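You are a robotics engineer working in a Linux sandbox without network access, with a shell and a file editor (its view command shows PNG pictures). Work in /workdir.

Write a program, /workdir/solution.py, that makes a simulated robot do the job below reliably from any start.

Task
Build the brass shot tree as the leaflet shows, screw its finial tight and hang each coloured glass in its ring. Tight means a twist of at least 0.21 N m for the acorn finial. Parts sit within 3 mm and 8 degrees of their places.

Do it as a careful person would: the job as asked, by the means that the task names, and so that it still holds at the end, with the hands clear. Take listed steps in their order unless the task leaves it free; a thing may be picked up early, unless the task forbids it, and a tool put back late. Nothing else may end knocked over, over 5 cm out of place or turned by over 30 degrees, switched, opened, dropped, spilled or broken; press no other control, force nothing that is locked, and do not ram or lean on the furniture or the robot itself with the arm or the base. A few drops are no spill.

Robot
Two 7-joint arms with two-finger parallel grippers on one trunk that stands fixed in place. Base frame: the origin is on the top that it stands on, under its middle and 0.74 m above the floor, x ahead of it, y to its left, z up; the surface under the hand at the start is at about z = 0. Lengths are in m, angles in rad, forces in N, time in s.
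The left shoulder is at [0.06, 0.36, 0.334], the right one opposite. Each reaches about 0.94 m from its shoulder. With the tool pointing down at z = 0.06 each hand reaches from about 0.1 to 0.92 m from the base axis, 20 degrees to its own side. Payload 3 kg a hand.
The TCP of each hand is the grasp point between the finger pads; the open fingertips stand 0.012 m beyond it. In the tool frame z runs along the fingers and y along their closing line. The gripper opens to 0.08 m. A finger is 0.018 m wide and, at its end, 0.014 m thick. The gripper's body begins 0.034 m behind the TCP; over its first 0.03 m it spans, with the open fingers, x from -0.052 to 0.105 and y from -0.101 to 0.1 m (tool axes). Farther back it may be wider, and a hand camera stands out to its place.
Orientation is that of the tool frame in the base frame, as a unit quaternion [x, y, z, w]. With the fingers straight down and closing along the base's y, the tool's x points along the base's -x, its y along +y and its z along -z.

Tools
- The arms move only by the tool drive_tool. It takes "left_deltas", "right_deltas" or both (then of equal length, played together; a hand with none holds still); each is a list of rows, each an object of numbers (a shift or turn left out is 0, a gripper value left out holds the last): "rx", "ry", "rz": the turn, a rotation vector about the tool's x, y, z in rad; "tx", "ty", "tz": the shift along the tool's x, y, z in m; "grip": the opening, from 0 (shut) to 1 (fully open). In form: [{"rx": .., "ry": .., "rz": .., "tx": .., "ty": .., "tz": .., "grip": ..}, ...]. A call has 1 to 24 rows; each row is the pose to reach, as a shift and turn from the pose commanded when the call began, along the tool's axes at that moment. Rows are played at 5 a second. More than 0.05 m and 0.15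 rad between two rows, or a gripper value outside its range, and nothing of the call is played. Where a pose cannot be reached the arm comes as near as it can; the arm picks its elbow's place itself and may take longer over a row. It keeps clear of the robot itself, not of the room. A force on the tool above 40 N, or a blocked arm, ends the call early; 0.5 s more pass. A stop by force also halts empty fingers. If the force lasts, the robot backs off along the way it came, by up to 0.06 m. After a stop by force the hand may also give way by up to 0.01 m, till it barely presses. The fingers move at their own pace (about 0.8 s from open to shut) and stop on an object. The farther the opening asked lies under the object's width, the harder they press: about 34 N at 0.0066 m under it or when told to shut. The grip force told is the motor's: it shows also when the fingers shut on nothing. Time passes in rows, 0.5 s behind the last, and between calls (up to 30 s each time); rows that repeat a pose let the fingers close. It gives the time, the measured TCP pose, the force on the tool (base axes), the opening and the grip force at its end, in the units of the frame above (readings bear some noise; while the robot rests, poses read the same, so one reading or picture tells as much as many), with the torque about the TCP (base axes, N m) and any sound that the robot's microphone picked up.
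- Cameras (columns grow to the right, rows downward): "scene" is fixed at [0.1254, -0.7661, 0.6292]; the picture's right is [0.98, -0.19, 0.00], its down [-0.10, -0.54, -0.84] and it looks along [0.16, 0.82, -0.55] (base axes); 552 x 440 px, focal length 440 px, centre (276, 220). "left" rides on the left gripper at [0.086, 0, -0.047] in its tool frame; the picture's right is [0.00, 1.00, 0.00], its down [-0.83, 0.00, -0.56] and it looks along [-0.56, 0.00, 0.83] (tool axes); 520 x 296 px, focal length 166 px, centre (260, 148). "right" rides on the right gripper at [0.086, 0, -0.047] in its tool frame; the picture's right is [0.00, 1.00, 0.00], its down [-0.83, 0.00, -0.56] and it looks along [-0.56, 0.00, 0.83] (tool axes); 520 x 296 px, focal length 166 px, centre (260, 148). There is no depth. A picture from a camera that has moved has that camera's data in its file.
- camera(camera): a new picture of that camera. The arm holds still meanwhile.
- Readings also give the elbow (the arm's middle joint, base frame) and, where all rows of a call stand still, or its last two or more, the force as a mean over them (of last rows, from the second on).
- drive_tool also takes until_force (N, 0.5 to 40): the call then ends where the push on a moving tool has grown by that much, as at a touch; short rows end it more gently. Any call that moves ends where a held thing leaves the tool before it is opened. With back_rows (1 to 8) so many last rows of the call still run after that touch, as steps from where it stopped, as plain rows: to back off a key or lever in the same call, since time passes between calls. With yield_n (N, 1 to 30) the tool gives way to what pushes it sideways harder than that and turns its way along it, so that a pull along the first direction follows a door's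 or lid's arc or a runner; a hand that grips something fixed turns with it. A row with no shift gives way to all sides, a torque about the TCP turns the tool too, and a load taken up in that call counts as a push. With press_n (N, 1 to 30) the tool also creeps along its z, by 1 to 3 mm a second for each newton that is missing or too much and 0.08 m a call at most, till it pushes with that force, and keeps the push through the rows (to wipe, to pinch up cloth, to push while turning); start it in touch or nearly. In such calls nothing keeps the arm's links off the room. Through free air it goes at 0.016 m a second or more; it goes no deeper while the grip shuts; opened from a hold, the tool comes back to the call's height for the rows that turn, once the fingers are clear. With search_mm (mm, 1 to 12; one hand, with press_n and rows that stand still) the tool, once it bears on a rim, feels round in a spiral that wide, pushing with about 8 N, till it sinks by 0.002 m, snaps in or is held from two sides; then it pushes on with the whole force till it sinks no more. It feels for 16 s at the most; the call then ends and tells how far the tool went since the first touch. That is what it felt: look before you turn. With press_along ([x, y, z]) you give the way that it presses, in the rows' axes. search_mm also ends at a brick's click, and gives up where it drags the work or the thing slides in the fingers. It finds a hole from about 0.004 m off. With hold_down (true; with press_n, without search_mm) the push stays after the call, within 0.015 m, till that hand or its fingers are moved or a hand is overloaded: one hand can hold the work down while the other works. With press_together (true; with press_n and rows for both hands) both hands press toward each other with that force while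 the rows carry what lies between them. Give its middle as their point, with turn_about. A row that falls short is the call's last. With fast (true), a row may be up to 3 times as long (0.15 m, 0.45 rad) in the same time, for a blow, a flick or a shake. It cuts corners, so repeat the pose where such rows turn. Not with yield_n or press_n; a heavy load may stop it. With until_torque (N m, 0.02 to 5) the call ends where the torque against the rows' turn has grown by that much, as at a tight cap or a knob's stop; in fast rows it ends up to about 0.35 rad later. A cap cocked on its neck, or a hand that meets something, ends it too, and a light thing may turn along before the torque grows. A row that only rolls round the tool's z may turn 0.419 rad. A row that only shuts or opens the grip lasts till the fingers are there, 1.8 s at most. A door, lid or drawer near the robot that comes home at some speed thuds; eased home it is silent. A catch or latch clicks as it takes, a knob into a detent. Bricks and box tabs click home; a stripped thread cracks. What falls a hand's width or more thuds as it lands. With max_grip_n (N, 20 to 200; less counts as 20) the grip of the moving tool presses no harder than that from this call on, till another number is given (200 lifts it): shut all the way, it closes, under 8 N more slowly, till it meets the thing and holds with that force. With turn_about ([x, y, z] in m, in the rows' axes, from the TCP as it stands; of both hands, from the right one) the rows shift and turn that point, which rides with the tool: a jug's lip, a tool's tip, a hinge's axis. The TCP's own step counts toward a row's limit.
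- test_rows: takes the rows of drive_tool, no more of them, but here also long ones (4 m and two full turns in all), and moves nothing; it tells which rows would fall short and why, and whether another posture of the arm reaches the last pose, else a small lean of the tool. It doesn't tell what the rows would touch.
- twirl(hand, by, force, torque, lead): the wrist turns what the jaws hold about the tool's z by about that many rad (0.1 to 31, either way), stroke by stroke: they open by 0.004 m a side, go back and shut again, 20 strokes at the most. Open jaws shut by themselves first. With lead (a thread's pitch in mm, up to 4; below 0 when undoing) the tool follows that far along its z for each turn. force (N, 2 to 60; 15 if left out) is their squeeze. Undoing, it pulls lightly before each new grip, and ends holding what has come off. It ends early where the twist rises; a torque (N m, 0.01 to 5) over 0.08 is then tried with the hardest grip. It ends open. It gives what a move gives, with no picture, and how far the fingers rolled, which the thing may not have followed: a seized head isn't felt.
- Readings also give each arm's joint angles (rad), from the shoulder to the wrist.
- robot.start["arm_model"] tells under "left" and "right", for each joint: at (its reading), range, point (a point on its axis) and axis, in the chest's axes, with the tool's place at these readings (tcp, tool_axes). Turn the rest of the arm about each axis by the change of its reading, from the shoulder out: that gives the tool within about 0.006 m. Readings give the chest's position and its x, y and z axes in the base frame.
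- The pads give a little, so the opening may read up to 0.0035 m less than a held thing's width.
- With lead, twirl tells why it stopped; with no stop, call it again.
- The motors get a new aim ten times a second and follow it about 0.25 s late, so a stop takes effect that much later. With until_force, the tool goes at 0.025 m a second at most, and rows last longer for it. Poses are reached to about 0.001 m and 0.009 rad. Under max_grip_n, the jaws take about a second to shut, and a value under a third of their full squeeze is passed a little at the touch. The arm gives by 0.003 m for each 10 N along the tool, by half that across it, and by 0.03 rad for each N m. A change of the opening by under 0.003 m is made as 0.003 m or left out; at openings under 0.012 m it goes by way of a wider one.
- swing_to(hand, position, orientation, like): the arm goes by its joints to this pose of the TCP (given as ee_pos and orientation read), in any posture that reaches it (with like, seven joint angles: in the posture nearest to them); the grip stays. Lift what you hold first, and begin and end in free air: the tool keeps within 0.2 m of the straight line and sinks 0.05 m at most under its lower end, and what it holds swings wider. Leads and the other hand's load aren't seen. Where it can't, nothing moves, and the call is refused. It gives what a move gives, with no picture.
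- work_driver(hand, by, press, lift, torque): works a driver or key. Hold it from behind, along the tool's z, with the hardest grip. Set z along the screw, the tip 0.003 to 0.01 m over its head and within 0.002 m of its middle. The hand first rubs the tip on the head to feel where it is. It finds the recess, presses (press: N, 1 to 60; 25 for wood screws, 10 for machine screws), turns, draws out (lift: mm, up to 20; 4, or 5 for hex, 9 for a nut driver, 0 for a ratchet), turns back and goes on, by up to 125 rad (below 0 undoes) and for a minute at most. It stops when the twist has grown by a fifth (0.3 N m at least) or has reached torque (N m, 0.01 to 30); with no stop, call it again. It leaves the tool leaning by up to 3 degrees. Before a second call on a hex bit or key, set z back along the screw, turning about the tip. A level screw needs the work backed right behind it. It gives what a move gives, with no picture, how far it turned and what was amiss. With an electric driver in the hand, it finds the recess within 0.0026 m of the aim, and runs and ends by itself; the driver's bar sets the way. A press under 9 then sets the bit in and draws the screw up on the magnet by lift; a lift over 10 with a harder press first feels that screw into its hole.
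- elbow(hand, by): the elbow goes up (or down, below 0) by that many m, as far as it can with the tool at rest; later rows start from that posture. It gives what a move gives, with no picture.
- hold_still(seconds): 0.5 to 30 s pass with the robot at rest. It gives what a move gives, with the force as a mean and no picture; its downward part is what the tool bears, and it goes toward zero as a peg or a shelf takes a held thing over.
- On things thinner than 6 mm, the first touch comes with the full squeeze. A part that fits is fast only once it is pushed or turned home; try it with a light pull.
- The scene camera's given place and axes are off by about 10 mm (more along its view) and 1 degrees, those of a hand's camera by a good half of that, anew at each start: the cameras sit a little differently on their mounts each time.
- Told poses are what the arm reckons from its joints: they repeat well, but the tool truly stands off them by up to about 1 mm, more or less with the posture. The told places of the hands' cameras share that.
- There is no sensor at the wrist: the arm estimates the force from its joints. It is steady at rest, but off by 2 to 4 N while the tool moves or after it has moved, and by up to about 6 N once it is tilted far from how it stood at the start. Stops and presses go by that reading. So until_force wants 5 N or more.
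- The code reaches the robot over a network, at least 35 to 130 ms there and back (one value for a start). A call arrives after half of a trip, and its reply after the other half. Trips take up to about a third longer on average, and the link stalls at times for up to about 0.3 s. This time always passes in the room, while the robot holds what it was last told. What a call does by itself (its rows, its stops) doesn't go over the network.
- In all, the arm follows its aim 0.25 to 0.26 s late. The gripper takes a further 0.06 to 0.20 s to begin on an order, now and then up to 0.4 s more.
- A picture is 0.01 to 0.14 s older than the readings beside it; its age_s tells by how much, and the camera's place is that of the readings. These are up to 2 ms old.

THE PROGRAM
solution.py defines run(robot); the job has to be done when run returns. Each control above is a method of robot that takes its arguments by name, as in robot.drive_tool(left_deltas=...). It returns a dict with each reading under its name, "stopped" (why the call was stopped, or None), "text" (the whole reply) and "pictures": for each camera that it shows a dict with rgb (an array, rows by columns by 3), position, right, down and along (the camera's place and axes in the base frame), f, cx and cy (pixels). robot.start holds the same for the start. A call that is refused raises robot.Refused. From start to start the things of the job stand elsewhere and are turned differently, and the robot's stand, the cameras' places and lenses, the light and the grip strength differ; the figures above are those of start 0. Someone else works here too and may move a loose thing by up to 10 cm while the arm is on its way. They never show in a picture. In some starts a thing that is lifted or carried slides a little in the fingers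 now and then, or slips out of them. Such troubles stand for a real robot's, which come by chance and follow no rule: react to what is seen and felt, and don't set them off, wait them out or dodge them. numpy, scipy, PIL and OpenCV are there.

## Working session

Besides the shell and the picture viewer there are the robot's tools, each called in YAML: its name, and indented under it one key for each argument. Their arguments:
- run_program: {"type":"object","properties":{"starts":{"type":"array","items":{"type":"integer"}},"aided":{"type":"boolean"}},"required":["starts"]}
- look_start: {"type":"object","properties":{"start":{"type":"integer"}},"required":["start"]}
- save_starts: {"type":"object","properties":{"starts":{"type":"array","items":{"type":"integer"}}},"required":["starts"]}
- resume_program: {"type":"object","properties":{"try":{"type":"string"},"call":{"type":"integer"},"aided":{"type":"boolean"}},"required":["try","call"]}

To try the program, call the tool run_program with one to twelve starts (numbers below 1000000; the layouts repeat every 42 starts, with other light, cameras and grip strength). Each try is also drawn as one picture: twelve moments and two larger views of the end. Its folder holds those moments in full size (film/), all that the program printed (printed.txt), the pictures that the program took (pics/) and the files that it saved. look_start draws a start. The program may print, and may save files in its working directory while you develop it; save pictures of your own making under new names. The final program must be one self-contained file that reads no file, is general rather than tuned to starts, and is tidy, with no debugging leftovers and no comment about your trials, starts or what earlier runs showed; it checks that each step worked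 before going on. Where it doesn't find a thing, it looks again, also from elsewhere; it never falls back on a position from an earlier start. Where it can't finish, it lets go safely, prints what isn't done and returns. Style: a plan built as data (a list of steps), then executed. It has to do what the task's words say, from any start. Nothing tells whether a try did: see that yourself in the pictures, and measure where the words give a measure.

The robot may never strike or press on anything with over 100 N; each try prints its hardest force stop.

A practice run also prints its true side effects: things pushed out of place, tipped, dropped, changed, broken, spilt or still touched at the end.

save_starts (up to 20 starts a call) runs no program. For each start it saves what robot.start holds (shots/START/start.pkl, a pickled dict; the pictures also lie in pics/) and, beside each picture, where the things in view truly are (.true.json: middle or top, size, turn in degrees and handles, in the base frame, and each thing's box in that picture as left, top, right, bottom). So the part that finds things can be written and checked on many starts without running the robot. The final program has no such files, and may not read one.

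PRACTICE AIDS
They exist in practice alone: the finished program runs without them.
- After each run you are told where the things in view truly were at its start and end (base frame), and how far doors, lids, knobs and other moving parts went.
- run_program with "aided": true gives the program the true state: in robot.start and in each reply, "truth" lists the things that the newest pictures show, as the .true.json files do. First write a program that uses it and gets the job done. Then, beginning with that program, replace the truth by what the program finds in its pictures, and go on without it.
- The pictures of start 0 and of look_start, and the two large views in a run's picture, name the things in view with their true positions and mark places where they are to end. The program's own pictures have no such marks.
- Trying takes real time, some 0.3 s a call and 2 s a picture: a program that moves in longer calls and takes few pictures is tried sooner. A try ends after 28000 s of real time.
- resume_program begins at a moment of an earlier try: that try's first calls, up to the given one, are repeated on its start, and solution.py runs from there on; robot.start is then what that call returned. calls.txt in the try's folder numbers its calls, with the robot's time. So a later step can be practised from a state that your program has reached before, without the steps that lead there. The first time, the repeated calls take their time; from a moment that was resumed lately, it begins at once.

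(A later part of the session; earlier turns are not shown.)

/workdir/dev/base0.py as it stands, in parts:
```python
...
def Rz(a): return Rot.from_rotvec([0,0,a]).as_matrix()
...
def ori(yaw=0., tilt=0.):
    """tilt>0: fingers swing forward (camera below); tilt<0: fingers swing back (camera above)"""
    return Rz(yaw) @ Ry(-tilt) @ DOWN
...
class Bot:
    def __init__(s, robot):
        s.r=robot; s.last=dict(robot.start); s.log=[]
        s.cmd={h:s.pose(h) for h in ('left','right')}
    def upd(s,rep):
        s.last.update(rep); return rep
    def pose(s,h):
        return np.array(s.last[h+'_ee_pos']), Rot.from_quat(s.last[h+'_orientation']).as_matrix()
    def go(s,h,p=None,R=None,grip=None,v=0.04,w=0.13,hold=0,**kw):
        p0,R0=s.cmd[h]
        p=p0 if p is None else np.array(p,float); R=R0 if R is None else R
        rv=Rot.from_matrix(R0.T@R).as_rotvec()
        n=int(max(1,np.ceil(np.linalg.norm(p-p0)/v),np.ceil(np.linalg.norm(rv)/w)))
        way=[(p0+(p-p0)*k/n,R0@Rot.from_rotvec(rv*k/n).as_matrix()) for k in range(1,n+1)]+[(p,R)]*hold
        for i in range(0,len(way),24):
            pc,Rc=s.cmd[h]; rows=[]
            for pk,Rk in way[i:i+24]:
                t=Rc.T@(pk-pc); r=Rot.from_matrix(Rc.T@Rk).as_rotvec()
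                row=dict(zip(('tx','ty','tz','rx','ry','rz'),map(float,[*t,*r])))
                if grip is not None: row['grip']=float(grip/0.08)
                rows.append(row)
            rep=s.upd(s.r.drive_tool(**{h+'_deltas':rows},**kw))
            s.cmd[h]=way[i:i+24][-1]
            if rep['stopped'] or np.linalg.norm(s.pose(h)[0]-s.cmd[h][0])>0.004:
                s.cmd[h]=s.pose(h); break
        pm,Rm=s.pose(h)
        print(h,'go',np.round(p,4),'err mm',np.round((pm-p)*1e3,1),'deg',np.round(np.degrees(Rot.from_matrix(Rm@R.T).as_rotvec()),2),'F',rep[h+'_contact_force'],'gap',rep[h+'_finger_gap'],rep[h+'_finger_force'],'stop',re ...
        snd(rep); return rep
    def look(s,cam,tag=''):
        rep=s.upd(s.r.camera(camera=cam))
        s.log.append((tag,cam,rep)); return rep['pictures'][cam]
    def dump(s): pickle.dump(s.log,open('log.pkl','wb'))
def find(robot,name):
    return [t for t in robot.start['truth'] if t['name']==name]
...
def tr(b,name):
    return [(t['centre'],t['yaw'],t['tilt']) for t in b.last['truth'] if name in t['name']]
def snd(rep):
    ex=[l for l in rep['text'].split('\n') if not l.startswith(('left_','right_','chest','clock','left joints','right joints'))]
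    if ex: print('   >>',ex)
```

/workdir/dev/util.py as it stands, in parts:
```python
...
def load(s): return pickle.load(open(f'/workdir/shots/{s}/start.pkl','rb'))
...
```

run_program:
  starts: [3]
  aided: true

```text
start 3: the program ran to its end; ended at 172 s after 123 calls; force stops 7, the hardest at 40 N; side effects: none; picture: runs/008_start3/film.png
truly, at the start (base frame, m): tree stand middle [0.279, -0.005, 0.108], turned -84.0 degrees; long tree arm middle [0.379, 0.133, 0.009], turned -2.0 degrees; spacer sleeve middle [0.056, 0.06, 0.023], turned 155.0 degrees; green shooter glass middle [0.453, 0.02, 0.029], turned -34.0 degrees; green shooter glass middle [0.459, -0.157, 0.029], turned 46.0 degrees; medium tree arm middle [0.335, 0.205, 0.009], turned 0.0 degrees; spacer sleeve middle [0.363, -0.126, 0.023], turned -109.0 degrees; orange shooter glass middle [0.377, -0.305, 0.029], turned -46.0 degrees; orange shooter glass middle [0.321, -0.186, 0.029], turned -157.0 degrees; short tree arm middle [0.349, 0.344, 0.009], turned 139.0 degrees; blue shooter glass middle [0.46, -0.262, 0.029], turned 106.0 degrees; blue shooter glass middle [0.111, -0.136, 0.029], turned 131.0 degrees; acorn finial middle [0.151, 0.05, 0.012], turned 57.0 degrees; shot tree leaflet middle [0.624, -0.16, 0.133], turned -90.0 degrees; absinthe glass middle [0.37, 0.545, 0.053], turned -90.0 degrees; red dasher bottle middle [0.415, -0.425, 0.05], turned -90.0 degrees
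truly, at the end (base frame, m): tree stand middle [0.272, -0.002, 0.108], turned -84.0 degrees; long tree arm middle [0.379, 0.133, 0.009], turned -2.0 degrees; spacer sleeve middle [0.056, 0.06, 0.023], turned 155.0 degrees; green shooter glass middle [0.453, 0.02, 0.029], turned -34.0 degrees; green shooter glass middle [0.459, -0.157, 0.029], turned 46.0 degrees; medium tree arm middle [0.335, 0.205, 0.009], turned 0.0 degrees; spacer sleeve middle [0.363, -0.126, 0.023], turned -109.0 degrees; orange shooter glass middle [0.377, -0.305, 0.029], turned -46.0 degrees; orange shooter glass middle [0.321, -0.186, 0.029], turned -157.0 degrees; short tree arm middle [0.349, 0.344, 0.009], turned 139.0 degrees; blue shooter glass middle [0.46, -0.262, 0.029], turned 106.0 degrees; blue shooter glass middle [0.111, -0.136, 0.029], turned 131.0 degrees; acorn finial middle [0.151, 0.05, 0.012], turned 57.0 degrees; mist pump middle [0.31, -0.435, 0.057], turned -90.0 degrees; red dasher bottle middle [0.415, -0.425, 0.05], turned -90.0 degrees; pump holder middle [0.31, -0.435, 0.039], turned -90.0 degrees
line, as far along as the tool got")
(0.102, 0, -0.0724, [2.6, -3.6, -1.6], "stopped in row 3 (left hand): the force on the tool changed by as much as was asked; the commanded pose now lies on the row's line, as far along as the tool got")
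(0.11, 0, -0.1061, [1.1, 1.7, 0.1], None)
(0.09, 0.018, -0.0746, [-1.6, -0.3, 0.8], "stopped in row 3 (left hand): the force on the tool changed by as much as was asked; the commanded pose now lies on the row's line, as far along as the tool got")
(0.09, 0.026, -0.1055, [-0.6, 0.5, 1.2], None)
(0.05, 0.016, -0.1059, [-0.3, -0.8, -0.4], None)
(0, 0.07, -0.0224, [-0.9, -0.4, -0.6], "stopped in row 1 (left hand): the force on the tool changed by as much as was asked; the commanded pose now lies on the row's line, as far along as the tool got")
(0, 0.09, -0.0349, [-1.1, -0.9, 0.7], 'stopped in row 1 (left hand): the force on the tool passed its limit at 40 N (the readings are from after the stop); the commanded pose is now the measured one')
(0, 0.1, -0.0394, [-1.8, -1.6, 2.9], "stopped in row 2 (left hand): the force on the tool changed by as much as was asked; the commanded pose now lies on the row's line, as far along as the tool got")
(0, 0.108, -0.1061, [0.0, -0.3, 1.3], None)
(-0.02, 0.08, -0.0342, [0.3, -0.2, 0.7], "stopped in row 1 (left hand): the force on the tool changed by as much as was asked; the commanded pose now lies on the row's line, as far along as the tool got")
(-0.028, 0.08, -0.0364, [-1.8, 0.7, -0.4], "stopped in row 1 (left hand): the force on the tool changed by as much as was asked; the commanded pose now lies on the row's line, as far along as the tool got")
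(-0.034, 0.06, -0.0826, [-0.4, 0.4, 0.0], "stopped in row 3 (left hand): the force on the tool changed by as much as was asked; the commanded pose now lies on the row's line, as far along as the tool got")
(0, -0.07, -0.0346, [-0.1, 0.1, 0.2], "stopped in row 1 (left hand): the force on the tool changed by as much as was asked; the commanded pose now lies on the row's line, as far along as the tool got")
(0, -0.09, -0.0347, [0.7, 0.6, -1.0], "stopped in row 1 (left hand): the force on the tool changed by as much as was asked; the commanded pose now lies on the row's line, as far along as the tool got")
(0, -0.1, -0.0402, [-1.3, 0.3, 0.1], 'stopped in row 1 (left hand): the force on the tool passed its limit at 40 N (the readings are from after the stop); the commanded pose is now the measured one')
(0, -0.108, -0.1058, [-0.6, 0.0, 0.5], None)
```

```bash
cd /workdir; grep '^(' runs/008_start3/printed.txt | cut -c1-110; grep -m3 -B2 -A1 "passed its" runs/008_start3/printed.txt | cut -c1-400
```

```text
(0, 0, -0.0343, [-1.0, -1.0, 2.5], "stopped in row 1 (left hand): the force on the tool changed by as much as 
(-0.02, 0, -0.0364, [1.0, 0.4, -0.2], 'stopped in row 1 (left hand): the force on the tool passed its limit at
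(-0.026, 0, -0.0606, [-3.9, 4.7, 1.1], 'stopped in row 2 (left hand): the force on the tool passed its limit a
(-0.032, 0, -0.0509, [-10.0, 8.4, 9.9], 'stopped in row 2 (left hand): the force on the tool passed its limit 
(-0.038, 0, -0.0446, [-0.5, 0.3, 0.0], 'stopped in row 2 (left hand): the force on the tool passed its limit a
(-0.046, 0, -0.0446, [-0.9, 0.3, 1.0], "stopped in row 2 (left hand): the force on the tool changed by as much
(-0.054, 0, -0.0443, [-2.3, 1.7, 1.7], "stopped in row 2 (left hand): the force on the tool changed by as much
(-0.062, 0, -0.0445, [-1.5, 0.5, 0.9], "stopped in row 2 (left hand): the force on the tool changed by as much
(0.02, 0, -0.0878, [-0.3, 0.2, 1.3], "stopped in row 3 (left hand): the force on the tool changed by as much a
(0.03, 0, -0.0843, [0.2, 0.3, -0.3], 'stopped in row 3 (left hand): the force on the tool passed its limit at 
(0.045, 0, -0.0786, [-0.1, 0.1, 1.3], "stopped in row 3 (left hand): the force on the tool changed by as much 
(0.06, 0, -0.0732, [0.0, 0.3, 1.6], "stopped in row 3 (left hand): the force on the tool changed by as much as
(0.075, 0, -0.0573, [0.4, 0.5, 2.4], "stopped in row 2 (left hand): the force on the tool changed by as much a
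(0.09, 0, -0.051, [0.0, 0.1, 0.5], "stopped in row 2 (left hand): the force on the tool changed by as much as 
(0.102, 0, -0.0724, [2.6, -3.6, -1.6], "stopped in row 3 (left hand): the force on the tool changed by as much
(0.11, 0, -0.1061, [1.1, 1.7, 0.1], None)
(0.09, 0.018, -0.0746, [-1.6, -0.3, 0.8], "stopped in row 3 (left hand): the force on the tool changed by as m
(0.09, 0.026, -0.1055, [-0.6, 0.5, 1.2], None)
(0.05, 0.016, -0.1059, [-0.3, -0.8, -0.4], None)
(0, 0.07, -0.0224, [-0.9, -0.4, -0.6], "stopped in row 1 (left hand): the force on the tool changed by as much
(0, 0.09, -0.0349, [-1.1, -0.9, 0.7], 'stopped in row 1 (left hand): the force on the tool passed its limit at
(0, 0.1, -0.0394, [-1.8, -1.6, 2.9], "stopped in row 2 (left hand): the force on the tool changed by as much a
(0, 0.108, -0.1061, [0.0, -0.3, 1.3], None)
(-0.02, 0.08, -0.0342, [0.3, -0.2, 0.7], "stopped in row 1 (left hand): the force on the tool changed by as mu
(-0.028, 0.08, -0.0364, [-1.8, 0.7, -0.4], "stopped in row 1 (left hand): the force on the tool changed by as 
(-0.034, 0.06, -0.0826, [-0.4, 0.4, 0.0], "stopped in row 3 (left hand): the force on the tool changed by as m
(0, -0.07, -0.0346, [-0.1, 0.1, 0.2], "stopped in row 1 (left hand): the force on the tool changed by as much 
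(0, -0.09, -0.0347, [0.7, 0.6, -1.0], "stopped in row 1 (left hand): the force on the tool changed by as much 
(0, -0.1, -0.0402, [-1.3, 0.3, 0.1], 'stopped in row 1 (left hand): the force on the tool passed its limit at 
(0, -0.108, -0.1058, [-0.6, 0.0, 0.5], None)
left go [0.2625 0.0063 0.24  ] err mm [ 0.1  0.8 -0.2] deg [0. 0. 0.] F [0.1, 0.6, -1.0] gap 0.08 0.0 stop None t 9.7
left go [0.2625 0.0063 0.197 ] err mm [0.2 0.5 0.2] deg [0. 0. 0.] F [1.2, 0.8, -0.7] gap 0.08 0.0 stop None t 10.7
left go [0.2625 0.0063 0.11  ] err mm [-0.4  0.3 69.6] deg [0. 0. 0.] F [1.0, 0.4, -0.2] gap 0.08 0.2 stop stopped in row 1 (left hand): the force on the tool passed its limit at 40 N (the readings are from after the stop); the commanded pose is now the measured one t 12.3
   >> ['stops so far: 1, the hardest at 40 N', 'stopped in row 1 (left hand): the force on the tool passed its limit at 40 N (the readings are from after the stop); the commanded pose is now the measured one']
left go [0.2625 0.0063 0.24  ] err mm [-0.5  0.   0.4] deg [0. 0. 0.] F [0.7, -0.9, -0.1] gap 0.08 0.1 stop None t 13.3
--
left go [0.2575 0.0097 0.197 ] err mm [-0.   0.1  0. ] deg [0. 0. 0.] F [-1.1, 0.0, 0.8] gap 0.08 0.1 stop None t 15.1
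   >> ['stops so far: 1, the hardest at 40 N']
left go [0.2575 0.0097 0.11  ] err mm [ 0.1  0.2 45.4] deg [-0.03 -0.11 -0.14] F [-3.9, 4.7, 1.1] gap 0.08 0.0 stop stopped in row 2 (left hand): the force on the tool passed its limit at 40 N (the readings are from after the stop); the commanded pose is now the measured one t 17.7
   >> ['stops so far: 2, the hardest at 40 N', 'stopped in row 2 (left hand): the force on the tool passed its limit at 40 N (the readings are from after the stop); the commanded pose is now the measured one']
```

```bash
cd /workdir; python3 - <<'E'
s=open('/workdir/dev/base0.py').read()
s=s.replace("s.last=dict(robot.start); s.log=[]","s.last=dict(robot.start); s.log=[]; s.moves=[]")
s=s.replace("        s.last.update(rep); return rep","        s.last.update(rep); s.moves.append({k:v for k,v in s.last.items() if k not in('pictures','truth','arm_model')}); return rep")
s=s.replace("pickle.dump(s.log,open('log.pkl','wb'))","pickle.dump(s.log,open('log.pkl','wb')); pickle.dump(s.moves,open('moves.pkl','wb'))")
s=s.replace("rep['stopped'],'t'","str(rep['stopped'])[:70],'t'")
open('/workdir/dev/base0.py','w').write(s)
E
cat > dev/e5.py <<'E'
def run(robot):
    b=Bot(robot)
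    b.go('left',[0.40,0.55,0.35])
    rng=np.random.default_rng(0)
    for i in range(36):
        p=[rng.uniform(.2,.55),rng.uniform(-.35,.2),rng.uniform(.33,.42)]
        R=ori(rng.uniform(-1.2,2.6),rng.uniform(-.6,.6) if i>12 else 0)
        b.go('right',p,R)
        print(b.last['right_joint angles'])
        if i%6==0:
            b.go('right',hold=10); print('  held',b.last['right_joint angles']); b.look('scene')
    b.go('right',[0.4,-0.2,0.35],ori(0.5,0))
    for row in [dict(tx=-0.7),dict(tx=0.3,ty=0.15),dict(ty=0.6),dict(rz=3.0),dict(rz=-3.0),dict(rx=1.5),dict(ry=1.5),dict(ry=-1.5),dict(tz=0.5),dict(tx=0.05)]:
        r=robot.test_rows(right_deltas=[row]); print(row,{k:v for k,v in r.items() if k not in('text','truth','pictures')},r['text'])
    r=b.upd(robot.swing_to(hand='right',position=[0.4,-0.3,0.35],orientation=[0,1,0,0])); print(r['text'])
    r=b.upd(robot.swing_to(hand='right',position=[0.4,-0.3,0.35],orientation=[0,1,0,0],like=[-0.6,-0.7,0.6,2.6,0.4,1.2,-0.2])); print(r['text'])
    b.cmd['right']=b.pose('right')
    b.go('right',hold=10); print('  held',b.last['right_joint angles'])
    for k in range(3):
        b.go('right',[0.45,-0.3,0.35]); print(b.last['right_joint angles'])
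        b.go('right',[0.4,-0.3,0.35]); print(b.last['right_joint angles'])
    b.dump()
E
cat dev/base0.py dev/e5.py > solution.py
```

```text
(no output)
```

run_program:
  starts: [3]

```text
start 3: the program ran to its end; ended at 150 s after 69 calls; force stops 0; side effects: none; picture: runs/009_start3/film.png
truly, at the start (base frame, m): tree stand middle [0.279, -0.005, 0.108], turned -84.0 degrees; long tree arm middle [0.379, 0.133, 0.009], turned -2.0 degrees; spacer sleeve middle [0.056, 0.06, 0.023], turned 155.0 degrees; green shooter glass middle [0.453, 0.02, 0.029], turned -34.0 degrees; green shooter glass middle [0.459, -0.157, 0.029], turned 46.0 degrees; medium tree arm middle [0.335, 0.205, 0.009], turned 0.0 degrees; spacer sleeve middle [0.363, -0.126, 0.023], turned -109.0 degrees; orange shooter glass middle [0.377, -0.305, 0.029], turned -46.0 degrees; orange shooter glass middle [0.321, -0.186, 0.029], turned -157.0 degrees; short tree arm middle [0.349, 0.344, 0.009], turned 139.0 degrees; blue shooter glass middle [0.46, -0.262, 0.029], turned 106.0 degrees; blue shooter glass middle [0.111, -0.136, 0.029], turned 131.0 degrees; acorn finial middle [0.151, 0.05, 0.012], turned 57.0 degrees; shot tree leaflet middle [0.624, -0.16, 0.133], turned -90.0 degrees; absinthe glass middle [0.37, 0.545, 0.053], turned -90.0 degrees; red dasher bottle middle [0.415, -0.425, 0.05], turned -90.0 degrees
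truly, at the end (base frame, m): tree stand middle [0.279, -0.005, 0.108], turned -84.0 degrees; long tree arm middle [0.379, 0.133, 0.009], turned -2.0 degrees; spacer sleeve middle [0.056, 0.06, 0.023], turned 155.0 degrees; green shooter glass middle [0.453, 0.02, 0.029], turned -34.0 degrees; green shooter glass middle [0.459, -0.157, 0.029], turned 46.0 degrees; medium tree arm middle [0.335, 0.205, 0.009], turned 0.0 degrees; spacer sleeve middle [0.363, -0.126, 0.023], turned -109.0 degrees; orange shooter glass middle [0.377, -0.305, 0.029], turned -46.0 degrees; orange shooter glass middle [0.321, -0.186, 0.029], turned -157.0 degrees; short tree arm middle [0.349, 0.344, 0.009], turned 139.0 degrees; blue shooter glass middle [0.46, -0.262, 0.029], turned 106.0 degrees; blue shooter glass middle [0.111, -0.136, 0.029], turned 131.0 degrees; acorn finial middle [0.151, 0.05, 0.012], turned 57.0 degrees; absinthe glass middle [0.37, 0.545, 0.053], turned -90.0 degrees; mist pump middle [0.31, -0.435, 0.057], turned -90.0 degrees; absinthe glass middle [0.37, 0.645, 0.053], turned -90.0 degrees
0.164, -0.527, -0.311, 2.522, -0.171, 1.133, -0.361]
left_elbow: [-0.0341, 0.37, 0.647]
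right_ee_pos: [0.4, -0.2999, 0.3496]
right_orientation: [0.0, 1.0, 0.001, -0.001]
right_contact_force: [1.1, -1.4, 0.4]
right_torque: [0.13, 0.22, 0.07]
right_finger_gap: 0.08
right_finger_force: 0.0
right_joint angles: [0.744, -0.749, -0.497, 2.625, -0.351, 1.223, 0.489]
right_elbow: [-0.0332, -0.4991, 0.615]
chest position: [0.0002, 0.0002, 0.3342]
chest axes: [[1.0, 0.0, 0.0], [0.0, 1.0, 0.0], [0.0, 0.0, 1.0]]
clock: 140.7
left_ee_pos: [0.4007, 0.5492, 0.35]
left_orientation: [0.0, 1.0, 0.0, 0.0]
left_contact_force: [-0.4, 0.4, 0.2]
left_torque: [-0.01, -0.07, 0.03]
left_finger_gap: 0.08
left_finger_force: 0.0
left_joint angles: [-0.164, -0.527, -0.311, 2.522, -0.171, 1.131, -0.36]
left_elbow: [-0.0341, 0.37, 0.647]
right_ee_pos: [0.3998, -0.2999, 0.35]
right_orientation: [-0.001, 1.0, -0.002, 0.001]
right_contact_force: [0.6, -1.0, 0.6]
right_torque: [0.14, 0.16, 0.0]
right_finger_gap: 0.08
right_finger_force: 0.1
right_joint angles: [-0.487, -0.789, 0.572, 2.62, 0.414, 1.25, -0.199]
right_elbow: [-0.0742, -0.238, 0.6059]
chest position: [0.0002, 0.0002, 0.3342]
chest axes: [[1.0, 0.0, 0.0], [0.0, 1.0, 0.0], [0.0, 0.0, 1.0]]
right go [ 0.3998 -0.2999  0.35  ] err mm [ 0.  -0.1  0.2] deg [0. 0. 0.] F [0.8, -0.8, 0.5] gap 0.08 0.0 stop None t 143.5
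  held [-0.485, -0.789, 0.572, 2.62, 0.414, 1.25, -0.199]
right go [ 0.45 -0.3   0.35] err mm [ 0.5  0.1 -0.1] deg [-0.    0.23 -0.  ] F [0.2, -1.8, -1.2] gap 0.08 0.1 stop None t 144.5
[-0.555, -0.604, 0.63, 2.496, 0.367, 1.182, -0.161]
right go [ 0.4  -0.3   0.35] err mm [ 0.2  0.2 -0.1] deg [ 0.11 -0.23  0.  ] F [0.6, -1.0, -0.4] gap 0.08 0.2 stop None t 145.5
[-0.487, -0.789, 0.572, 2.621, 0.415, 1.246, -0.199]
right go [ 0.45 -0.3   0.35] err mm [ 0.4  0.4 -0.9] deg [-0.    0.23 -0.  ] F [-0.3, -1.5, -0.6] gap 0.08 0.0 stop None t 146.5
[-0.555, -0.604, 0.632, 2.496, 0.368, 1.18, -0.162]
right go [ 0.4  -0.3   0.35] err mm [-0.1  0.3 -0.2] deg [ 0.11 -0.23  0.  ] F [1.0, -0.7, 0.1] gap 0.08 0.1 stop None t 147.5
[-0.487, -0.791, 0.574, 2.621, 0.417, 1.246, -0.199]
right go [ 0.45 -0.3   0.35] err mm [ 1.3 -0.1 -0.4] deg [-0.    0.23 -0.  ] F [-0.4, -1.3, -0.1] gap 0.08 0.1 stop None t 148.5
[-0.559, -0.602, 0.634, 2.494, 0.368, 1.18, -0.162]
right go [ 0.4  -0.3   0.35] err mm [ 0.5 -0.5 -0.4] deg [ 0.11 -0.23  0.  ] F [0.1, -0.7, 1.0] gap 0.08 0.0 stop None t 149.5
[-0.489, -0.789, 0.574, 2.621, 0.417, 1.244, -0.202]
```

```bash
cd /workdir; cut -c1-600 runs/009_start3/printed.txt | head -125 | sed 's/gap 0.08 0\.[0-9]//; s/F \[[^]]*\]//'
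```

```text
left go [0.4  0.55 0.35] err mm [ 0.7 -0.6  0.7] deg [0. 0. 0.]   stop None t 2.9
right go [ 0.4229 -0.2016  0.3337] err mm [-0.1 -0.1 -0.2] deg [-0.06 -0.1  -0.19]   stop None t 5.5
[0.148, -0.482, 0.246, 2.539, 0.127, 1.073, 1.445]
right go [ 0.4229 -0.2016  0.3337] err mm [-0.  -0.1 -0.2] deg [-0.06 -0.1  -0.09]   stop None t 8.5
  held [0.148, -0.482, 0.246, 2.539, 0.127, 1.073, 1.443]
right go [0.4846 0.152  0.3846] err mm [ 0.3  0.3 -0.9] deg [ 0.08 -0.08  0.09]   stop None t 13.5
[0.522, 0.375, 0.44, 1.466, -0.164, 1.335, -0.6]
right go [0.3903 0.1643 0.4034] err mm [ 0.  -0.4  0.3] deg [ 0.19 -0.13 -0.08]   stop None t 19.0
[1.773, 0.267, -0.867, 1.646, 0.208, 1.323, 2.063]
right go [ 0.5001 -0.3315  0.3957] err mm [0.3 1.5 0.6] deg [ 0.11 -0.03 -0.09]   stop None t 23.0
[1.377, -0.841, -1.005, 2.239, -0.686, 1.47, 1.182]
right go [ 0.5021 -0.0522  0.357 ] err mm [ 0.1 -0.9  0.2] deg [0.11 0.02 0.04]   stop None t 25.9
[2.232, -0.63, -1.391, 2.019, -0.641, 1.312, 0.663]
right go [ 0.2099 -0.2816  0.3904] err mm [-0.4 -0.4 -0.1] deg [-0.09 -0.07 -0.23]   stop None t 29.3
[1.442, -1.597, -0.442, 2.794, -0.473, 1.909, 0.031]
right go [ 0.4154 -0.139   0.4197] err mm [0.6 0.9 0.2] deg [0.07 0.22 0.15]   stop None t 31.9
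[2.101, -1.206, -0.956, 2.203, -0.895, 1.796, -1.168]
right go [ 0.4154 -0.139   0.4197] err mm [0.3 0.8 0.2] deg [ 0.    0.   -0.07]   stop None t 34.7
  held [2.1, -1.206, -0.955, 2.206, -0.897, 1.794, -1.164]
right go [0.4399 0.0078 0.392 ] err mm [-0.5  0.1  0.2] deg [-0.24  0.08 -0.18]   stop None t 39.0
[2.253, -0.476, -1.288, 1.998, -0.475, 1.319, 0.852]
right go [0.2473 0.0468 0.3773] err mm [-0.5 -0.2  0.3] deg [-0.11  0.    0.06]   stop None t 40.8
[2.117, -0.532, -0.846, 2.29, -0.412, 1.251, 1.503]
right go [0.37   0.1392 0.4141] err mm [ 0.1  0.7 -0.4] deg [-0.02  0.23 -0.08]   stop None t 42.2
[2.182, 0.251, -1.286, 1.745, 0.251, 1.335, 0.684]
right go [ 0.4    -0.173   0.3835] err mm [-0.6  0.4  0.2] deg [ 0.11  0.   -0.23]   stop None t 44.7
[1.625, -0.909, -0.866, 2.412, -0.648, 1.45, 1.007]
right go [0.3371 0.1397 0.3504] err mm [ 0.9 -0.7 -0.2] deg [-0.22 -0.29 -0.18]   stop None t 47.9
[2.848, -0.508, -1.592, 1.923, -0.541, 1.258, 0.274]
right go [0.2294 0.108  0.4008] err mm [ 0.9 -0.2 -0.4] deg [-0.26 -0.19 -0.04]   stop None t 51.9
[2.299, -0.356, -0.958, 2.096, -0.305, 1.272, 1.754]
right go [0.2294 0.108  0.4008] err mm [ 0.9 -0.2 -0.4] deg [-0.26 -0.19 -0.04]   stop None t 54.7
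  held [2.297, -0.356, -0.958, 2.096, -0.305, 1.272, 1.754]
right go [ 0.5068 -0.3178  0.3603] err mm [-0.8  0.4  0.2] deg [-0.15  0.01 -0.11]   stop None t 58.7
[1.553, -0.995, -1.127, 2.239, -0.803, 1.527, 1.393]
right go [ 0.4787 -0.2231  0.3347] err mm [ 0.6 -0.4 -0.3] deg [-0.18  0.15 -0.34]   stop None t 61.7
[2.009, -1.025, -1.288, 2.061, -0.735, 1.824, 0.691]
right go [ 0.2318 -0.0308  0.3569] err mm [-0.3 -0.6  0.2] deg [-0.16 -0.08  0.17]   stop None t 64.0
[2.539, -0.937, -1.08, 2.257, -0.642, 1.82, 0.442]
right go [ 0.5297 -0.1492  0.3395] err mm [-0.3  0.5  0.4] deg [-0.14 -0.24 -0.02]   stop None t 67.2
[1.911, -1.443, -1.25, 2.347, -1.239, 1.196, -0.033]
right go [0.3541 0.175  0.375 ] err mm [ 1.4 -1.  -0.8] deg [ 0.03 -0.05 -0.1 ]   stop None t 71.7
[1.813, 0.133, -0.761, 1.866, 0.005, 1.063, 0.648]
right go [0.5483 0.1719 0.3714] err mm [-0.3  0.1 -0.1] deg [0.18 0.02 0.1 ]   stop None t 75.0
[1.185, 0.639, -0.557, 1.133, 0.323, 1.45, -1.0]
right go [0.5483 0.1719 0.3714] err mm [-0.2 -0.  -0.1] deg [ 0.18 -0.14  0.1 ]   stop None t 77.8
  held [1.185, 0.639, -0.557, 1.133, 0.323, 1.45, -1.0]
right go [0.3853 0.0822 0.3673] err mm [ 0.5 -0.3  0.3] deg [-0.04 -0.3  -0.05]   stop None t 80.2
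[1.492, -0.145, -0.576, 2.176, 0.098, 0.887, -0.731]
right go [ 0.5262 -0.2868  0.3956] err mm [ 0.6 -0.8 -0.1] deg [ 0.17 -0.12 -0.06]   stop None t 82.8
[1.592, -0.527, -1.386, 1.96, -0.014, 1.552, -2.016]
right go [0.2051 0.125  0.4183] err mm [-0.   0.9 -0.5] deg [0.06 0.14 0.02]   stop None t 86.2
[1.546, -0.044, -0.124, 1.892, -0.36, 1.527, -0.956]
right go [0.5404 0.1395 0.404 ] err mm [-28.1  -1.9   0.6] deg [-0.58  0.05  8.61]   stop None t 89.6
   >> ['right hand out of reach, approached as far as the arm can: row 13 (row 13: the arm is stretched; short by 0.005 m and 0.017 rad)']
[0.92, 0.915, -0.316, 0.447, 0.25, 2.126, 0.003]
right go [0.4807 0.1579 0.354 ] err mm [ 0.5 -0.2 -0.1] deg [-0.22 -0.01  0.24]   stop None t 91.2
[1.133, 0.429, -0.311, 1.426, 0.126, 1.377, -0.037]
right go [ 0.5259 -0.3277  0.3959] err mm [ 1.4 -1.   0.1] deg [ 0.12 -0.12  0.11]   stop None t 94.6
[0.764, -0.082, -0.494, 1.984, -0.456, 1.62, -0.789]
right go [ 0.5259 -0.3277  0.3959] err mm [ 1.4 -0.3 -0.3] deg [ 0.05 -0.    0.15]   stop None t 97.4
  held [0.764, -0.082, -0.492, 1.984, -0.456, 1.62, -0.787]
right go [ 0.4517 -0.3412  0.3982] err mm [ 1.2  0.2 -0. ] deg [ 0.19 -0.17 -0.05]   stop None t 100.0
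[0.609, -0.892, -0.621, 2.697, -0.222, 0.808, -0.546]
right go [0.2231 0.1127 0.336 ] err mm [-0.1 -1.6  0.2] deg [ 0.15 -0.08 -0.02]   stop None t 104.0
[0.782, -0.141, 0.415, 2.199, 0.147, 1.11, 1.018]
right go [ 0.5381 -0.0408  0.3533] err mm [-0.   0.1  0. ] deg [ 0.13 -0.09  0.09]   stop None t 107.2
[0.424, -0.056, 0.239, 2.169, -0.506, 0.806, 1.26]
right go [ 0.2791 -0.2815  0.3559] err mm [ 1.  -1.  -0.4] deg [-0.1  -0.29  0.27]   stop None t 110.8
[0.7, -1.218, -0.305, 2.878, -0.265, 1.407, -0.412]
right go [ 0.4834 -0.0417  0.356 ] err mm [ 0.  -1.   0.2] deg [ 0.01 -0.17  0.21]   stop None t 113.7
[0.703, -0.236, -0.042, 2.388, -0.201, 0.627, 0.429]
right go [0.4193 0.1775 0.3632] err mm [-1.  -0.7  0.2] deg [-0.2  -0.01  0.33]   stop None t 115.5
[0.869, 0.218, 0.127, 1.733, -0.044, 1.084, 0.105]
right go [0.4193 0.1775 0.3632] err mm [-0.4 -1.3  0.1] deg [-0.09  0.04  0.23]   stop None t 118.3
  held [0.867, 0.215, 0.126, 1.738, -0.042, 1.079, 0.105]
right go [ 0.4969 -0.27    0.3666] err mm [ 0.5 -1.9 -0.4] deg [ 0.12  0.03 -0.03]   stop None t 121.6
[0.618, -0.429, -0.229, 2.482, -0.735, 1.04, -1.484]
right go [ 0.4879 -0.1215  0.4047] err mm [-0.3 -1.9 -1.5] deg [ 0.23 -0.51 -2.53]   stop None t 126.8
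   >> ['right hand out of reach, approached as far as the arm can: row 23 (row 23: joint 2, 7 at its end (1 is at the shoulder); short by 0.002 m and 0.052 rad)']
[2.478, -1.724, -0.873, 2.032, -1.293, 2.115, -3.646]
right go [0.2275 0.0089 0.3546] err mm [ 259.1 -132.1   49.7] deg [  -6.22   53.56 -145.22]   stop None t 128.3
   >> ['right hand out of reach, approached as far as the arm can: row 1 (row 1: joint 2, 7 at its end (1 is at the shoulder); short by 0.012 m and 0.122 rad)']
[2.477, -1.719, -0.873, 2.033, -1.29, 2.114, -3.641]
right go [0.2444 0.1256 0.3354] err mm [ 233.2 -240.4   67.9] deg [  2.74   3.99 -81.38]   stop None t 129.2
   >> ['right hand out of reach, approached as far as the arm can: row 1 (row 1: joint 2, 7 at its end (1 is at the shoulder); short by 0.018 m and 0.087 rad)']
[2.489, -1.717, -0.878, 2.046, -1.279, 2.107, -3.648]
right go [0.3711 0.1871 0.3998] err mm [ 102.9 -295.8    4. ] deg [ -3.78  -6.17 -64.87]   stop None t 129.9
   >> ['right hand out of reach, approached as far as the arm can: row 1 (row 1: joint 2, 7 at its end (1 is at the shoulder); short by 0.029 m and 0.105 rad)']
[2.515, -1.721, -0.871, 2.037, -1.279, 2.122, -3.643]
right go [ 0.4  -0.2   0.35] err mm [73.  90.8 54.1] deg [  3.58   9.43 -94.95]   stop None t 130.7
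   >> ['right hand out of reach, approached as far as the arm can: row 1 (row 1: joint 2, 7 at its end (1 is at the shoulder); short by 0.009 m and 0.122 rad)']
{'tx': -0.7} {'stopped': None, 'right hand would fall short': 'row 1 (row 1: joint 2, 7 at its end (1 is at the shoulder); short by 0.696 m and 0.0 rad; no clear posture reaches the last pose from here; it does with the tool turned by [-0.192, -0.489, -0.052] rad about the base axes)'} right hand would fall short: row 1 (row 1: joint 2, 7 at its end (1 is at the shoulder); short by 0.696 m and 0.0 rad; no clear posture reaches the last pose from here; it does with the tool turned by [-0.192, -0.489, -0.052] rad about the base axes)
{'tx': 0.3, 'ty': 0.15} {'stopped': None, 'right hand would fall short': 'row 1 (row 1: joint 1, 7 at its end (1 is at the shoulder); short by 0.149 m and 0.0 rad; another posture of the arm reaches the last pose)'} right hand would fall short: row 1 (row 1: joint 1, 7 at its end (1 is at the shoulder); short by 0.149 m and 0.0 rad; another posture of the arm reaches the last pose)
{'ty': 0.6} {'stopped': None, 'right hand would fall short': 'row 1 (row 1: joint 2, 7 at its end (1 is at the shoulder); short by 0.591 m and 0.017 rad; no clear posture reaches the last pose from here)'} right hand would fall short: row 1 (row 1: joint 2, 7 at its end (1 is at the shoulder); short by 0.591 m and 0.017 rad; no clear posture reaches the last pose from here)
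{'rz': 3.0} {'stopped': None, 'every row is in reach': ''} every row is in reach
{'rz': -3.0} {'stopped': None, 'right hand would fall short': 'row 1 (row 1: joint 2, 7 at its end (1 is at the shoulder); short by 0.001 m and 2.985 rad; another posture of the arm reaches the last pose)'} right hand would fall short: row 1 (row 1: joint 2, 7 at its end (1 is at the shoulder); short by 0.001 m and 2.985 rad; another posture of the arm reaches the last pose)
{'rx': 1.5} {'stopped': None, 'right hand would fall short': 'row 1 (row 1: joint 1, 7 at its end (1 is at the shoulder); short by 0.001 m and 0.297 rad; another posture of the arm reaches the last pose)'} right hand would fall short: row 1 (row 1: joint 1, 7 at its end (1 is at the shoulder); short by 0.001 m and 0.297 rad; another posture of the arm reaches the last pose)
{'ry': 1.5} {'stopped': None, 'right hand would fall short': 'row 1 (row 1: joint 2, 7 at its end (1 is at the shoulder); short by 0.001 m and 1.449 rad; another posture of the arm reaches the last pose)'} right hand would fall short: row 1 (row 1: joint 2, 7 at its end (1 is at the shoulder); short by 0.001 m and 1.449 rad; another posture of the arm reaches the last pose)
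{'ry': -1.5} {'stopped': None, 'right hand would fall short': 'row 1 (row 1: joint 1, 7 at its end (1 is at the shoulder); short by 0.002 m and 0.855 rad; another posture of the arm reaches the last pose)'} right hand would fall short: row 1 (row 1: joint 1, 7 at its end (1 is at the shoulder); short by 0.002 m and 0.855 rad; another posture of the arm reaches the last pose)
{'tz': 0.5} {'stopped': None, 'right hand would fall short': 'row 1 (row 1: joint 2, 7 at its end (1 is at the shoulder); short by 0.46 m and 0.017 rad; another posture of the arm reaches the last pose)'} right hand would fall short: row 1 (row 1: joint 2, 7 at its end (1 is at the shoulder); short by 0.46 m and 0.017 rad; another posture of the arm reaches the last pose)
{'tx': 0.05} {'stopped': None, 'every row is in reach': ''} every row is in reach
clock: 137.9
left_ee_pos: [0.4007, 0.5492, 0.35]
left_orientation: [0.0, 1.0, 0.0, 0.0]
left_contact_force: [-0.5, 0.6, 0.1]
left_torque: [-0.07, -0.09, 0.05]
left_finger_gap: 0.08
left_finger_force: 0.0
left_joint angles: [-0.164, -0.527, -0.311, 2.522, -0.171, 1.133, -0.361]
left_elbow: [-0.0341, 0.37, 0.647]
right_ee_pos: [0.4, -0.2999, 0.3496]
right_orientation: [0.0, 1.0, 0.001, -0.001]
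right_contact_force: [1.1, -1.4, 0.4]
right_torque: [0.13, 0.22, 0.07]
right_finger_gap: 0.08
right_finger_force: 0.0
right_joint angles: [0.744, -0.749, -0.497, 2.625, -0.351, 1.223, 0.489]
right_elbow: [-0.0332, -0.4991, 0.615]
chest position: [0.0002, 0.0002, 0.3342]
chest axes: [[1.0, 0.0, 0.0], [0.0, 1.0, 0.0], [0.0, 0.0, 1.0]]
clock: 140.7
left_ee_pos: [0.4007, 0.5492, 0.35]
left_orientation: [0.0, 1.0, 0.0, 0.0]
left_contact_force: [-0.4, 0.4, 0.2]
```

```bash
cd /workdir/dev; cat > kin0.py <<'E'
import numpy as np
from scipy.spatial.transform import Rotation as Rot
def skew(a): return np.array([[0,-a[2],a[1]],[a[2],0,-a[0]],[-a[1],a[0],0]])
class Chain:
    def __init__(s,start,hand):
        m=start['arm_model'][hand]; o=np.array(start['chest position'])
        s.at=np.array(m['at']); s.lo,s.hi=np.array(m['range']).T
        s.point=np.array(m['point'])+o; s.axis=np.array(m['axis']); s.axis/=np.linalg.norm(s.axis,axis=1)[:,None]
        s.tcp=np.array(m['tcp'])+o; s.R0=Rot.from_matrix(np.array(m['tool_axes']).T).as_matrix()
        s.K=np.array([skew(a) for a in s.axis]); s.K2=s.K@s.K
    def links(s,q):
        d=q-s.at; n=len(q); R=np.tile(np.eye(3),(n,1,1)); t=np.zeros((n,3)); Rs=[];ts=[]
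        for j in range(7):
            E=np.eye(3)+np.sin(d[:,j])[:,None,None]*s.K[j]+(1-np.cos(d[:,j]))[:,None,None]*s.K2[j]
            Rn=R@E; t=t+(R-Rn)@s.point[j]; R=Rn; Rs.append(R); ts.append(t)
        return np.stack(Rs,1),np.stack(ts,1)
    def fk(s,q):
        R,t=s.links(q); p=R[:,6]@s.tcp+t[:,6]
        ax=np.einsum('njab,jb->nja',R,s.axis); pt=np.einsum('njab,jb->nja',R,s.point)+t
        J=np.concatenate([np.cross(ax,p[:,None]-pt),ax],2).transpose(0,2,1)
        return p,R[:,6]@s.R0,J
    def step(s,q,p,R,it=3,lam=1e-4):
        for _ in range(it):
            pc,Rc,J=s.fk(q)
            e=np.concatenate([p-pc,Rot.from_matrix(R@Rc.transpose(0,2,1)).as_rotvec()],1)
            dq=(J.transpose(0,2,1)@np.linalg.solve(J@J.transpose(0,2,1)+lam*np.eye(6),e[...,None]))[...,0]
            dq*=np.minimum(1,0.4/np.abs(dq).max(1,keepdims=True).clip(1e-9))
            q=np.clip(q+dq,s.lo,s.hi)
        return q
E
python3 -c "
from util import *; from kin0 import *
st=load(3); ch=Chain(st,'right'); M=pickle.load(open('../runs/009_start3/moves.pkl','rb'))
prev=None
for m in M[:45]:
    q=np.array([m['right_joint angles']]); p,R,_=ch.fk(q); pm=np.array(m['right_ee_pos']); Rm=Rot.from_quat(m['right_orientation']).as_matrix()
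    if prev is not None and np.abs(q-prev[0]).max()>0.05:
        q0,p0,R0=prev; rv=Rot.from_matrix(R0.T@Rm).as_rotvec()
        for k in np.linspace(0,1,30): q0=ch.step(q0,(p0+(pm-p0)*k)[None],(R0@Rot.from_rotvec(rv*k).as_matrix())[None])
        print(np.round((p[0]-pm)*1e3,1),np.round(q[0],2),np.round((q0-q)[0],2))
    prev=(q,pm,Rm)
"
```

```text
[0.3 0.5 0.5] [ 0.15 -0.48  0.25  2.54  0.13  1.07  1.44] [ 0.  0. -0.  0. -0. -0.  0.]
[0.4 0.1 0.4] [ 0.52  0.38  0.44  1.47 -0.16  1.34 -0.6 ] [ 0.01 -0.   -0.01  0.    0.01 -0.   -0.  ]
[ 0.6  0.1 -0.5] [ 1.77  0.27 -0.87  1.65  0.21  1.32  2.06] [-0.94 -0.08  1.06  0.01 -0.25 -0.02  0.01]
[0.2 0.6 0.1] [ 1.38 -0.84 -1.    2.24 -0.69  1.47  1.18] [ 0. -0. -0. -0. -0.  0.  0.]
[ 0.4  0.2 -0. ] [ 2.23 -0.63 -1.39  2.02 -0.64  1.31  0.66] [-0. -0.  0.  0. -0.  0.  0.]
[0.6 0.6 0.2] [ 1.44 -1.6  -0.44  2.79 -0.47  1.91  0.03] [ 0.09 -0.04 -0.02 -0.01 -0.03  0.05  0.08]
[ 0.3 -0.4  0.6] [ 2.1  -1.21 -0.96  2.2  -0.9   1.8  -1.17] [ 0.06 -0.08  0.01 -0.01 -0.05  0.07  0.04]
[0.5 0.4 0.6] [ 2.25 -0.48 -1.29  2.   -0.48  1.32  0.85] [-0.  0.  0.  0.  0.  0. -0.]
[0.3 0.4 0.6] [ 2.12 -0.53 -0.85  2.29 -0.41  1.25  1.5 ] [-0.  0.  0.  0.  0. -0. -0.]
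[-0.3  0.8  0.4] [ 2.18  0.25 -1.29  1.74  0.25  1.34  0.68] [ 0.01  0.01 -0.02  0.    0.01 -0.   -0.  ]
[0.9 0.2 0.3] [ 1.62 -0.91 -0.87  2.41 -0.65  1.45  1.01] [ 0.01 -0.01 -0.    0.   -0.01  0.01  0.01]
[ 0.9 -0.6 -0.1] [ 2.85 -0.51 -1.59  1.92 -0.54  1.26  0.27] [ 0. -0.  0.  0. -0.  0.  0.]
[-0.4  0.6  0.7] [ 2.3  -0.36 -0.96  2.1  -0.3   1.27  1.75] [ 0.01 -0.01 -0.01  0.   -0.01  0.    0.01]
[0.5 0.3 0.6] [ 1.55 -1.   -1.13  2.24 -0.8   1.53  1.39] [-0.  0.  0.  0. -0. -0. -0.]
[-0.  -0.4 -0.1] [ 2.01 -1.02 -1.29  2.06 -0.74  1.82  0.69] [ 0.  0. -0. -0.  0. -0.  0.]
[-0.3  0.1  0.2] [ 2.54 -0.94 -1.08  2.26 -0.64  1.82  0.44] [-0.  0. -0.  0. -0. -0. -0.]
[ 0.2  0.5 -0.5] [ 1.91 -1.44 -1.25  2.35 -1.24  1.2  -0.03] [ 0.05 -0.13  0.03 -0.01 -0.09  0.12  0.03]
[ 1.2 -0.3  0.5] [ 1.81  0.13 -0.76  1.87  0.    1.06  0.65] [ 1.05 -0.9  -0.74 -0.05 -0.91  0.32  0.56]
[0.1 0.7 0.3] [ 1.18  0.64 -0.56  1.13  0.32  1.45 -1.  ] [ 0.    0.   -0.01  0.    0.01  0.   -0.  ]
[0.9 0.3 0.7] [ 1.49 -0.14 -0.58  2.18  0.1   0.89 -0.73] [-0.02  0.    0.02  0.    0.    0.   -0.  ]
[ 0.6 -0.2  0.2] [ 1.59 -0.53 -1.39  1.96 -0.01  1.55 -2.02] [-0.02  0.05 -0.    0.    0.04  0.   -0.04]
[ 0.6 -0.2  0.2] [ 1.55 -0.04 -0.12  1.89 -0.36  1.53 -0.96] [ 0.02  0.   -0.02 -0.    0.    0.   -0.  ]
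[-0.3  0.8 -0.3] [ 0.92  0.92 -0.32  0.45  0.25  2.13  0.  ] [ 0.04 -0.05 -0.07  0.1   0.03 -0.04 -0.02]
[0.4 0.5 1.2] [ 1.13  0.43 -0.31  1.43  0.13  1.38 -0.04] [-0.4   1.3   0.12 -1.32  0.36  1.37  0.39]
[ 0.5 -0.1  0.5] [ 0.76 -0.08 -0.49  1.98 -0.46  1.62 -0.79] [ 0.1  -0.01 -0.1   0.   -0.01  0.    0.01]
[ 0.5 -0.1  0.2] [ 0.61 -0.89 -0.62  2.7  -0.22  0.81 -0.55] [-0. -0. -0.  0.  0. -0.  0.]
[0.8 0.5 0.6] [ 0.78 -0.14  0.42  2.2   0.15  1.11  1.02] [ 0.02  0.   -0.02  0.   -0.    0.    0.  ]
[0.4 0.1 0.2] [ 0.42 -0.06  0.24  2.17 -0.51  0.81  1.26] [ 0.02 -0.   -0.02  0.   -0.    0.    0.  ]
[0.4 0.3 0.9] [ 0.7  -1.22 -0.3   2.88 -0.26  1.41 -0.41] [-0.03  0.01  0.02  0.    0.02 -0.01 -0.02]
[ 0.2 -0.1  0.9] [ 0.7  -0.24 -0.04  2.39 -0.2   0.63  0.43] [ 0.02  0.   -0.02  0.   -0.01  0.    0.  ]
[0.4 0.3 0.2] [ 0.87  0.22  0.13  1.73 -0.04  1.08  0.1 ] [ 0.02 -0.   -0.02  0.    0.01 -0.   -0.  ]
[ 0.3  0.1 -0.1] [ 0.62 -0.43 -0.23  2.48 -0.74  1.04 -1.48] [-0.04  0.    0.03  0.    0.02 -0.01 -0.01]
```

```bash
cd /workdir; cat >> dev/kin0.py <<'E'
REST=np.array([0,-0.3,0,2.2,0,1.2,-0.5]); WQ=np.array([.3,.3,1,.3,.5,.3,.1])
def best_q(ch,path,near=None,n=80):
    """path: list of (p,R); returns q at path[0] such that whole path is followed with margin"""
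    rng=np.random.default_rng(1)
    q=np.clip(REST+rng.normal(size=(n,7))*[1,.6,.8,.4,.9,.6,1.5],ch.lo+.1,ch.hi-.1)
    p,R=path[0]; q=ch.step(q,p[None],R[None],40,1e-3); q0=q.copy(); cost=np.zeros(n)
    prev=path[0]
    for p,R in path:
        rv=Rot.from_matrix(prev[1].T@R).as_rotvec()
        for k in np.linspace(0,1,8):
            pk=prev[0]+(p-prev[0])*k; Rk=prev[1]@Rot.from_rotvec(rv*k).as_matrix()
            q=ch.step(q,pk[None],Rk[None]); pc,Rc,_=ch.fk(q)
            bad=(np.linalg.norm(pc-pk,axis=1)>1e-3)|(np.abs(Rc-Rk).max((1,2))>5e-3)
            m=np.minimum(q-ch.lo,ch.hi-q).min(1)
            cost=np.maximum(cost,bad*1e3+((q-REST)**2*WQ).sum(1)+30*np.clip(0.3-m,0,1))
        prev=(p,R)
    if near is not None: cost+=0.1*((q0-near)**2).sum(1)
    i=cost.argmin(); return q0[i],cost[i]
def swing(b,h,*path):
    path=[(np.array(p,float),R) for p,R in path]
    q,c=best_q(b.ch[h],path,np.array(b.last[h+'_joint angles'])); p,R=path[0]
    rep=b.upd(b.r.swing_to(hand=h,position=list(map(float,p)),orientation=list(map(float,Rot.from_matrix(R).as_quat())),like=list(map(float,q))))
    b.cmd[h]=(p,R); print(h,'swing',np.round(p,3),'cost %.1f'%c,np.round(q,2),np.round(np.array(rep[h+'_joint angles'])-q,2),'err',np.round((b.pose(h)[0]-p)*1e3,1),rep['stopped'],rep['clock']); snd(rep)
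E
cat > dev/e6.py <<'E'
def up(p,z): return np.array([p[0],p[1],z])
def park(b,h): swing(b,h,([0.35,0.55 if h=='left' else -0.5,0.38],ori(0)))
def pick(b,h,p,R,gap,z):
    swing(b,h,(up(p,0.3),R),(up(p,z),R))
    b.go(h,up(p,0.1),grip=gap); b.look(h,'hover')
    b.go(h,up(p,z)); b.go(h,grip=0,hold=1); b.look(h,'held'); b.go(h,up(p,0.31)); b.look(h,'lifted')
def run(robot):
    b=Bot(robot); b.ch={h:Chain(robot.start,h) for h in('left','right')}
    st=find(robot,'tree stand')[0]; S=np.array(st['centre']); sy=np.radians(st['yaw'])
    park(b,'left')
    a=find(robot,'long tree arm')[0]; ay=np.radians(a['yaw'])
    pick(b,'right',a['centre'],ori(ay),0.045,0.019)
    R=ori(sy+np.pi)
    swing(b,'right',(up(S,0.31),R),(up(S,0.186),R))
    b.go('right',up(S,0.24)); print(tr(b,'long'))
    b.go('right',up(S,0.187),v=0.003,until_force=6); b.look('right'); print(tr(b,'long'))
    zb=tr(b,'long')[0][0][2]-0.009
    u=-np.array([np.cos(sy),np.sin(sy),0]); best=[]
    for az in range(-90,91,30):
        for tilt in (45,55,65):
            Rb=Rz(np.radians(az))@ori(sy+np.pi,-np.radians(tilt))
            d=Rb[:,2].copy(); d[2]=0; d/=np.linalg.norm(d)
            P=up(S,zb-0.014)+u*0.1265-d*0.024
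            path=[(P-d*0.04+[0,0,0.12],Rb),(P-d*0.04,Rb),(P,Rb),(up(P,0.06),Rb)]
            q,c=best_q(b.ch['left'],path); best.append((c,az,tilt,path)); print(az,tilt,round(c,1),np.round(q,2))
    c,az,tilt,path=min(best,key=lambda t:t[0]+abs(t[1])/30)
    print(az,tilt)
    b.go('left',grip=0.0,hold=1)
    swing(b,'left',*path); b.look('scene')
    b.go('left',*path[1]); b.look('left'); b.go('left',*path[2],v=0.005,until_force=5); b.look('left'); b.look('scene');print(tr(b,'long'))
    b.go('right',grip=0.04,hold=2); b.look('left'); print(tr(b,'long'))
    b.go('right',up(S,0.32))
    for z in (0.13,0.09,0.06,0.045):
        b.go('left',up(path[2][0],z),v=0.008); b.look('left'); print(tr(b,'long'))
    d=path[2][0]-path[1][0]
    b.go('left',b.cmd['left'][0]-d); b.go('left',up(b.cmd['left'][0],0.3)); b.look('scene');print(tr(b,'long'),tr(b,'stand'))
    park(b,'left')
    b.dump()
E
cat dev/base0.py dev/kin0.py dev/e6.py > solution.py
```

```text
(no output)
```

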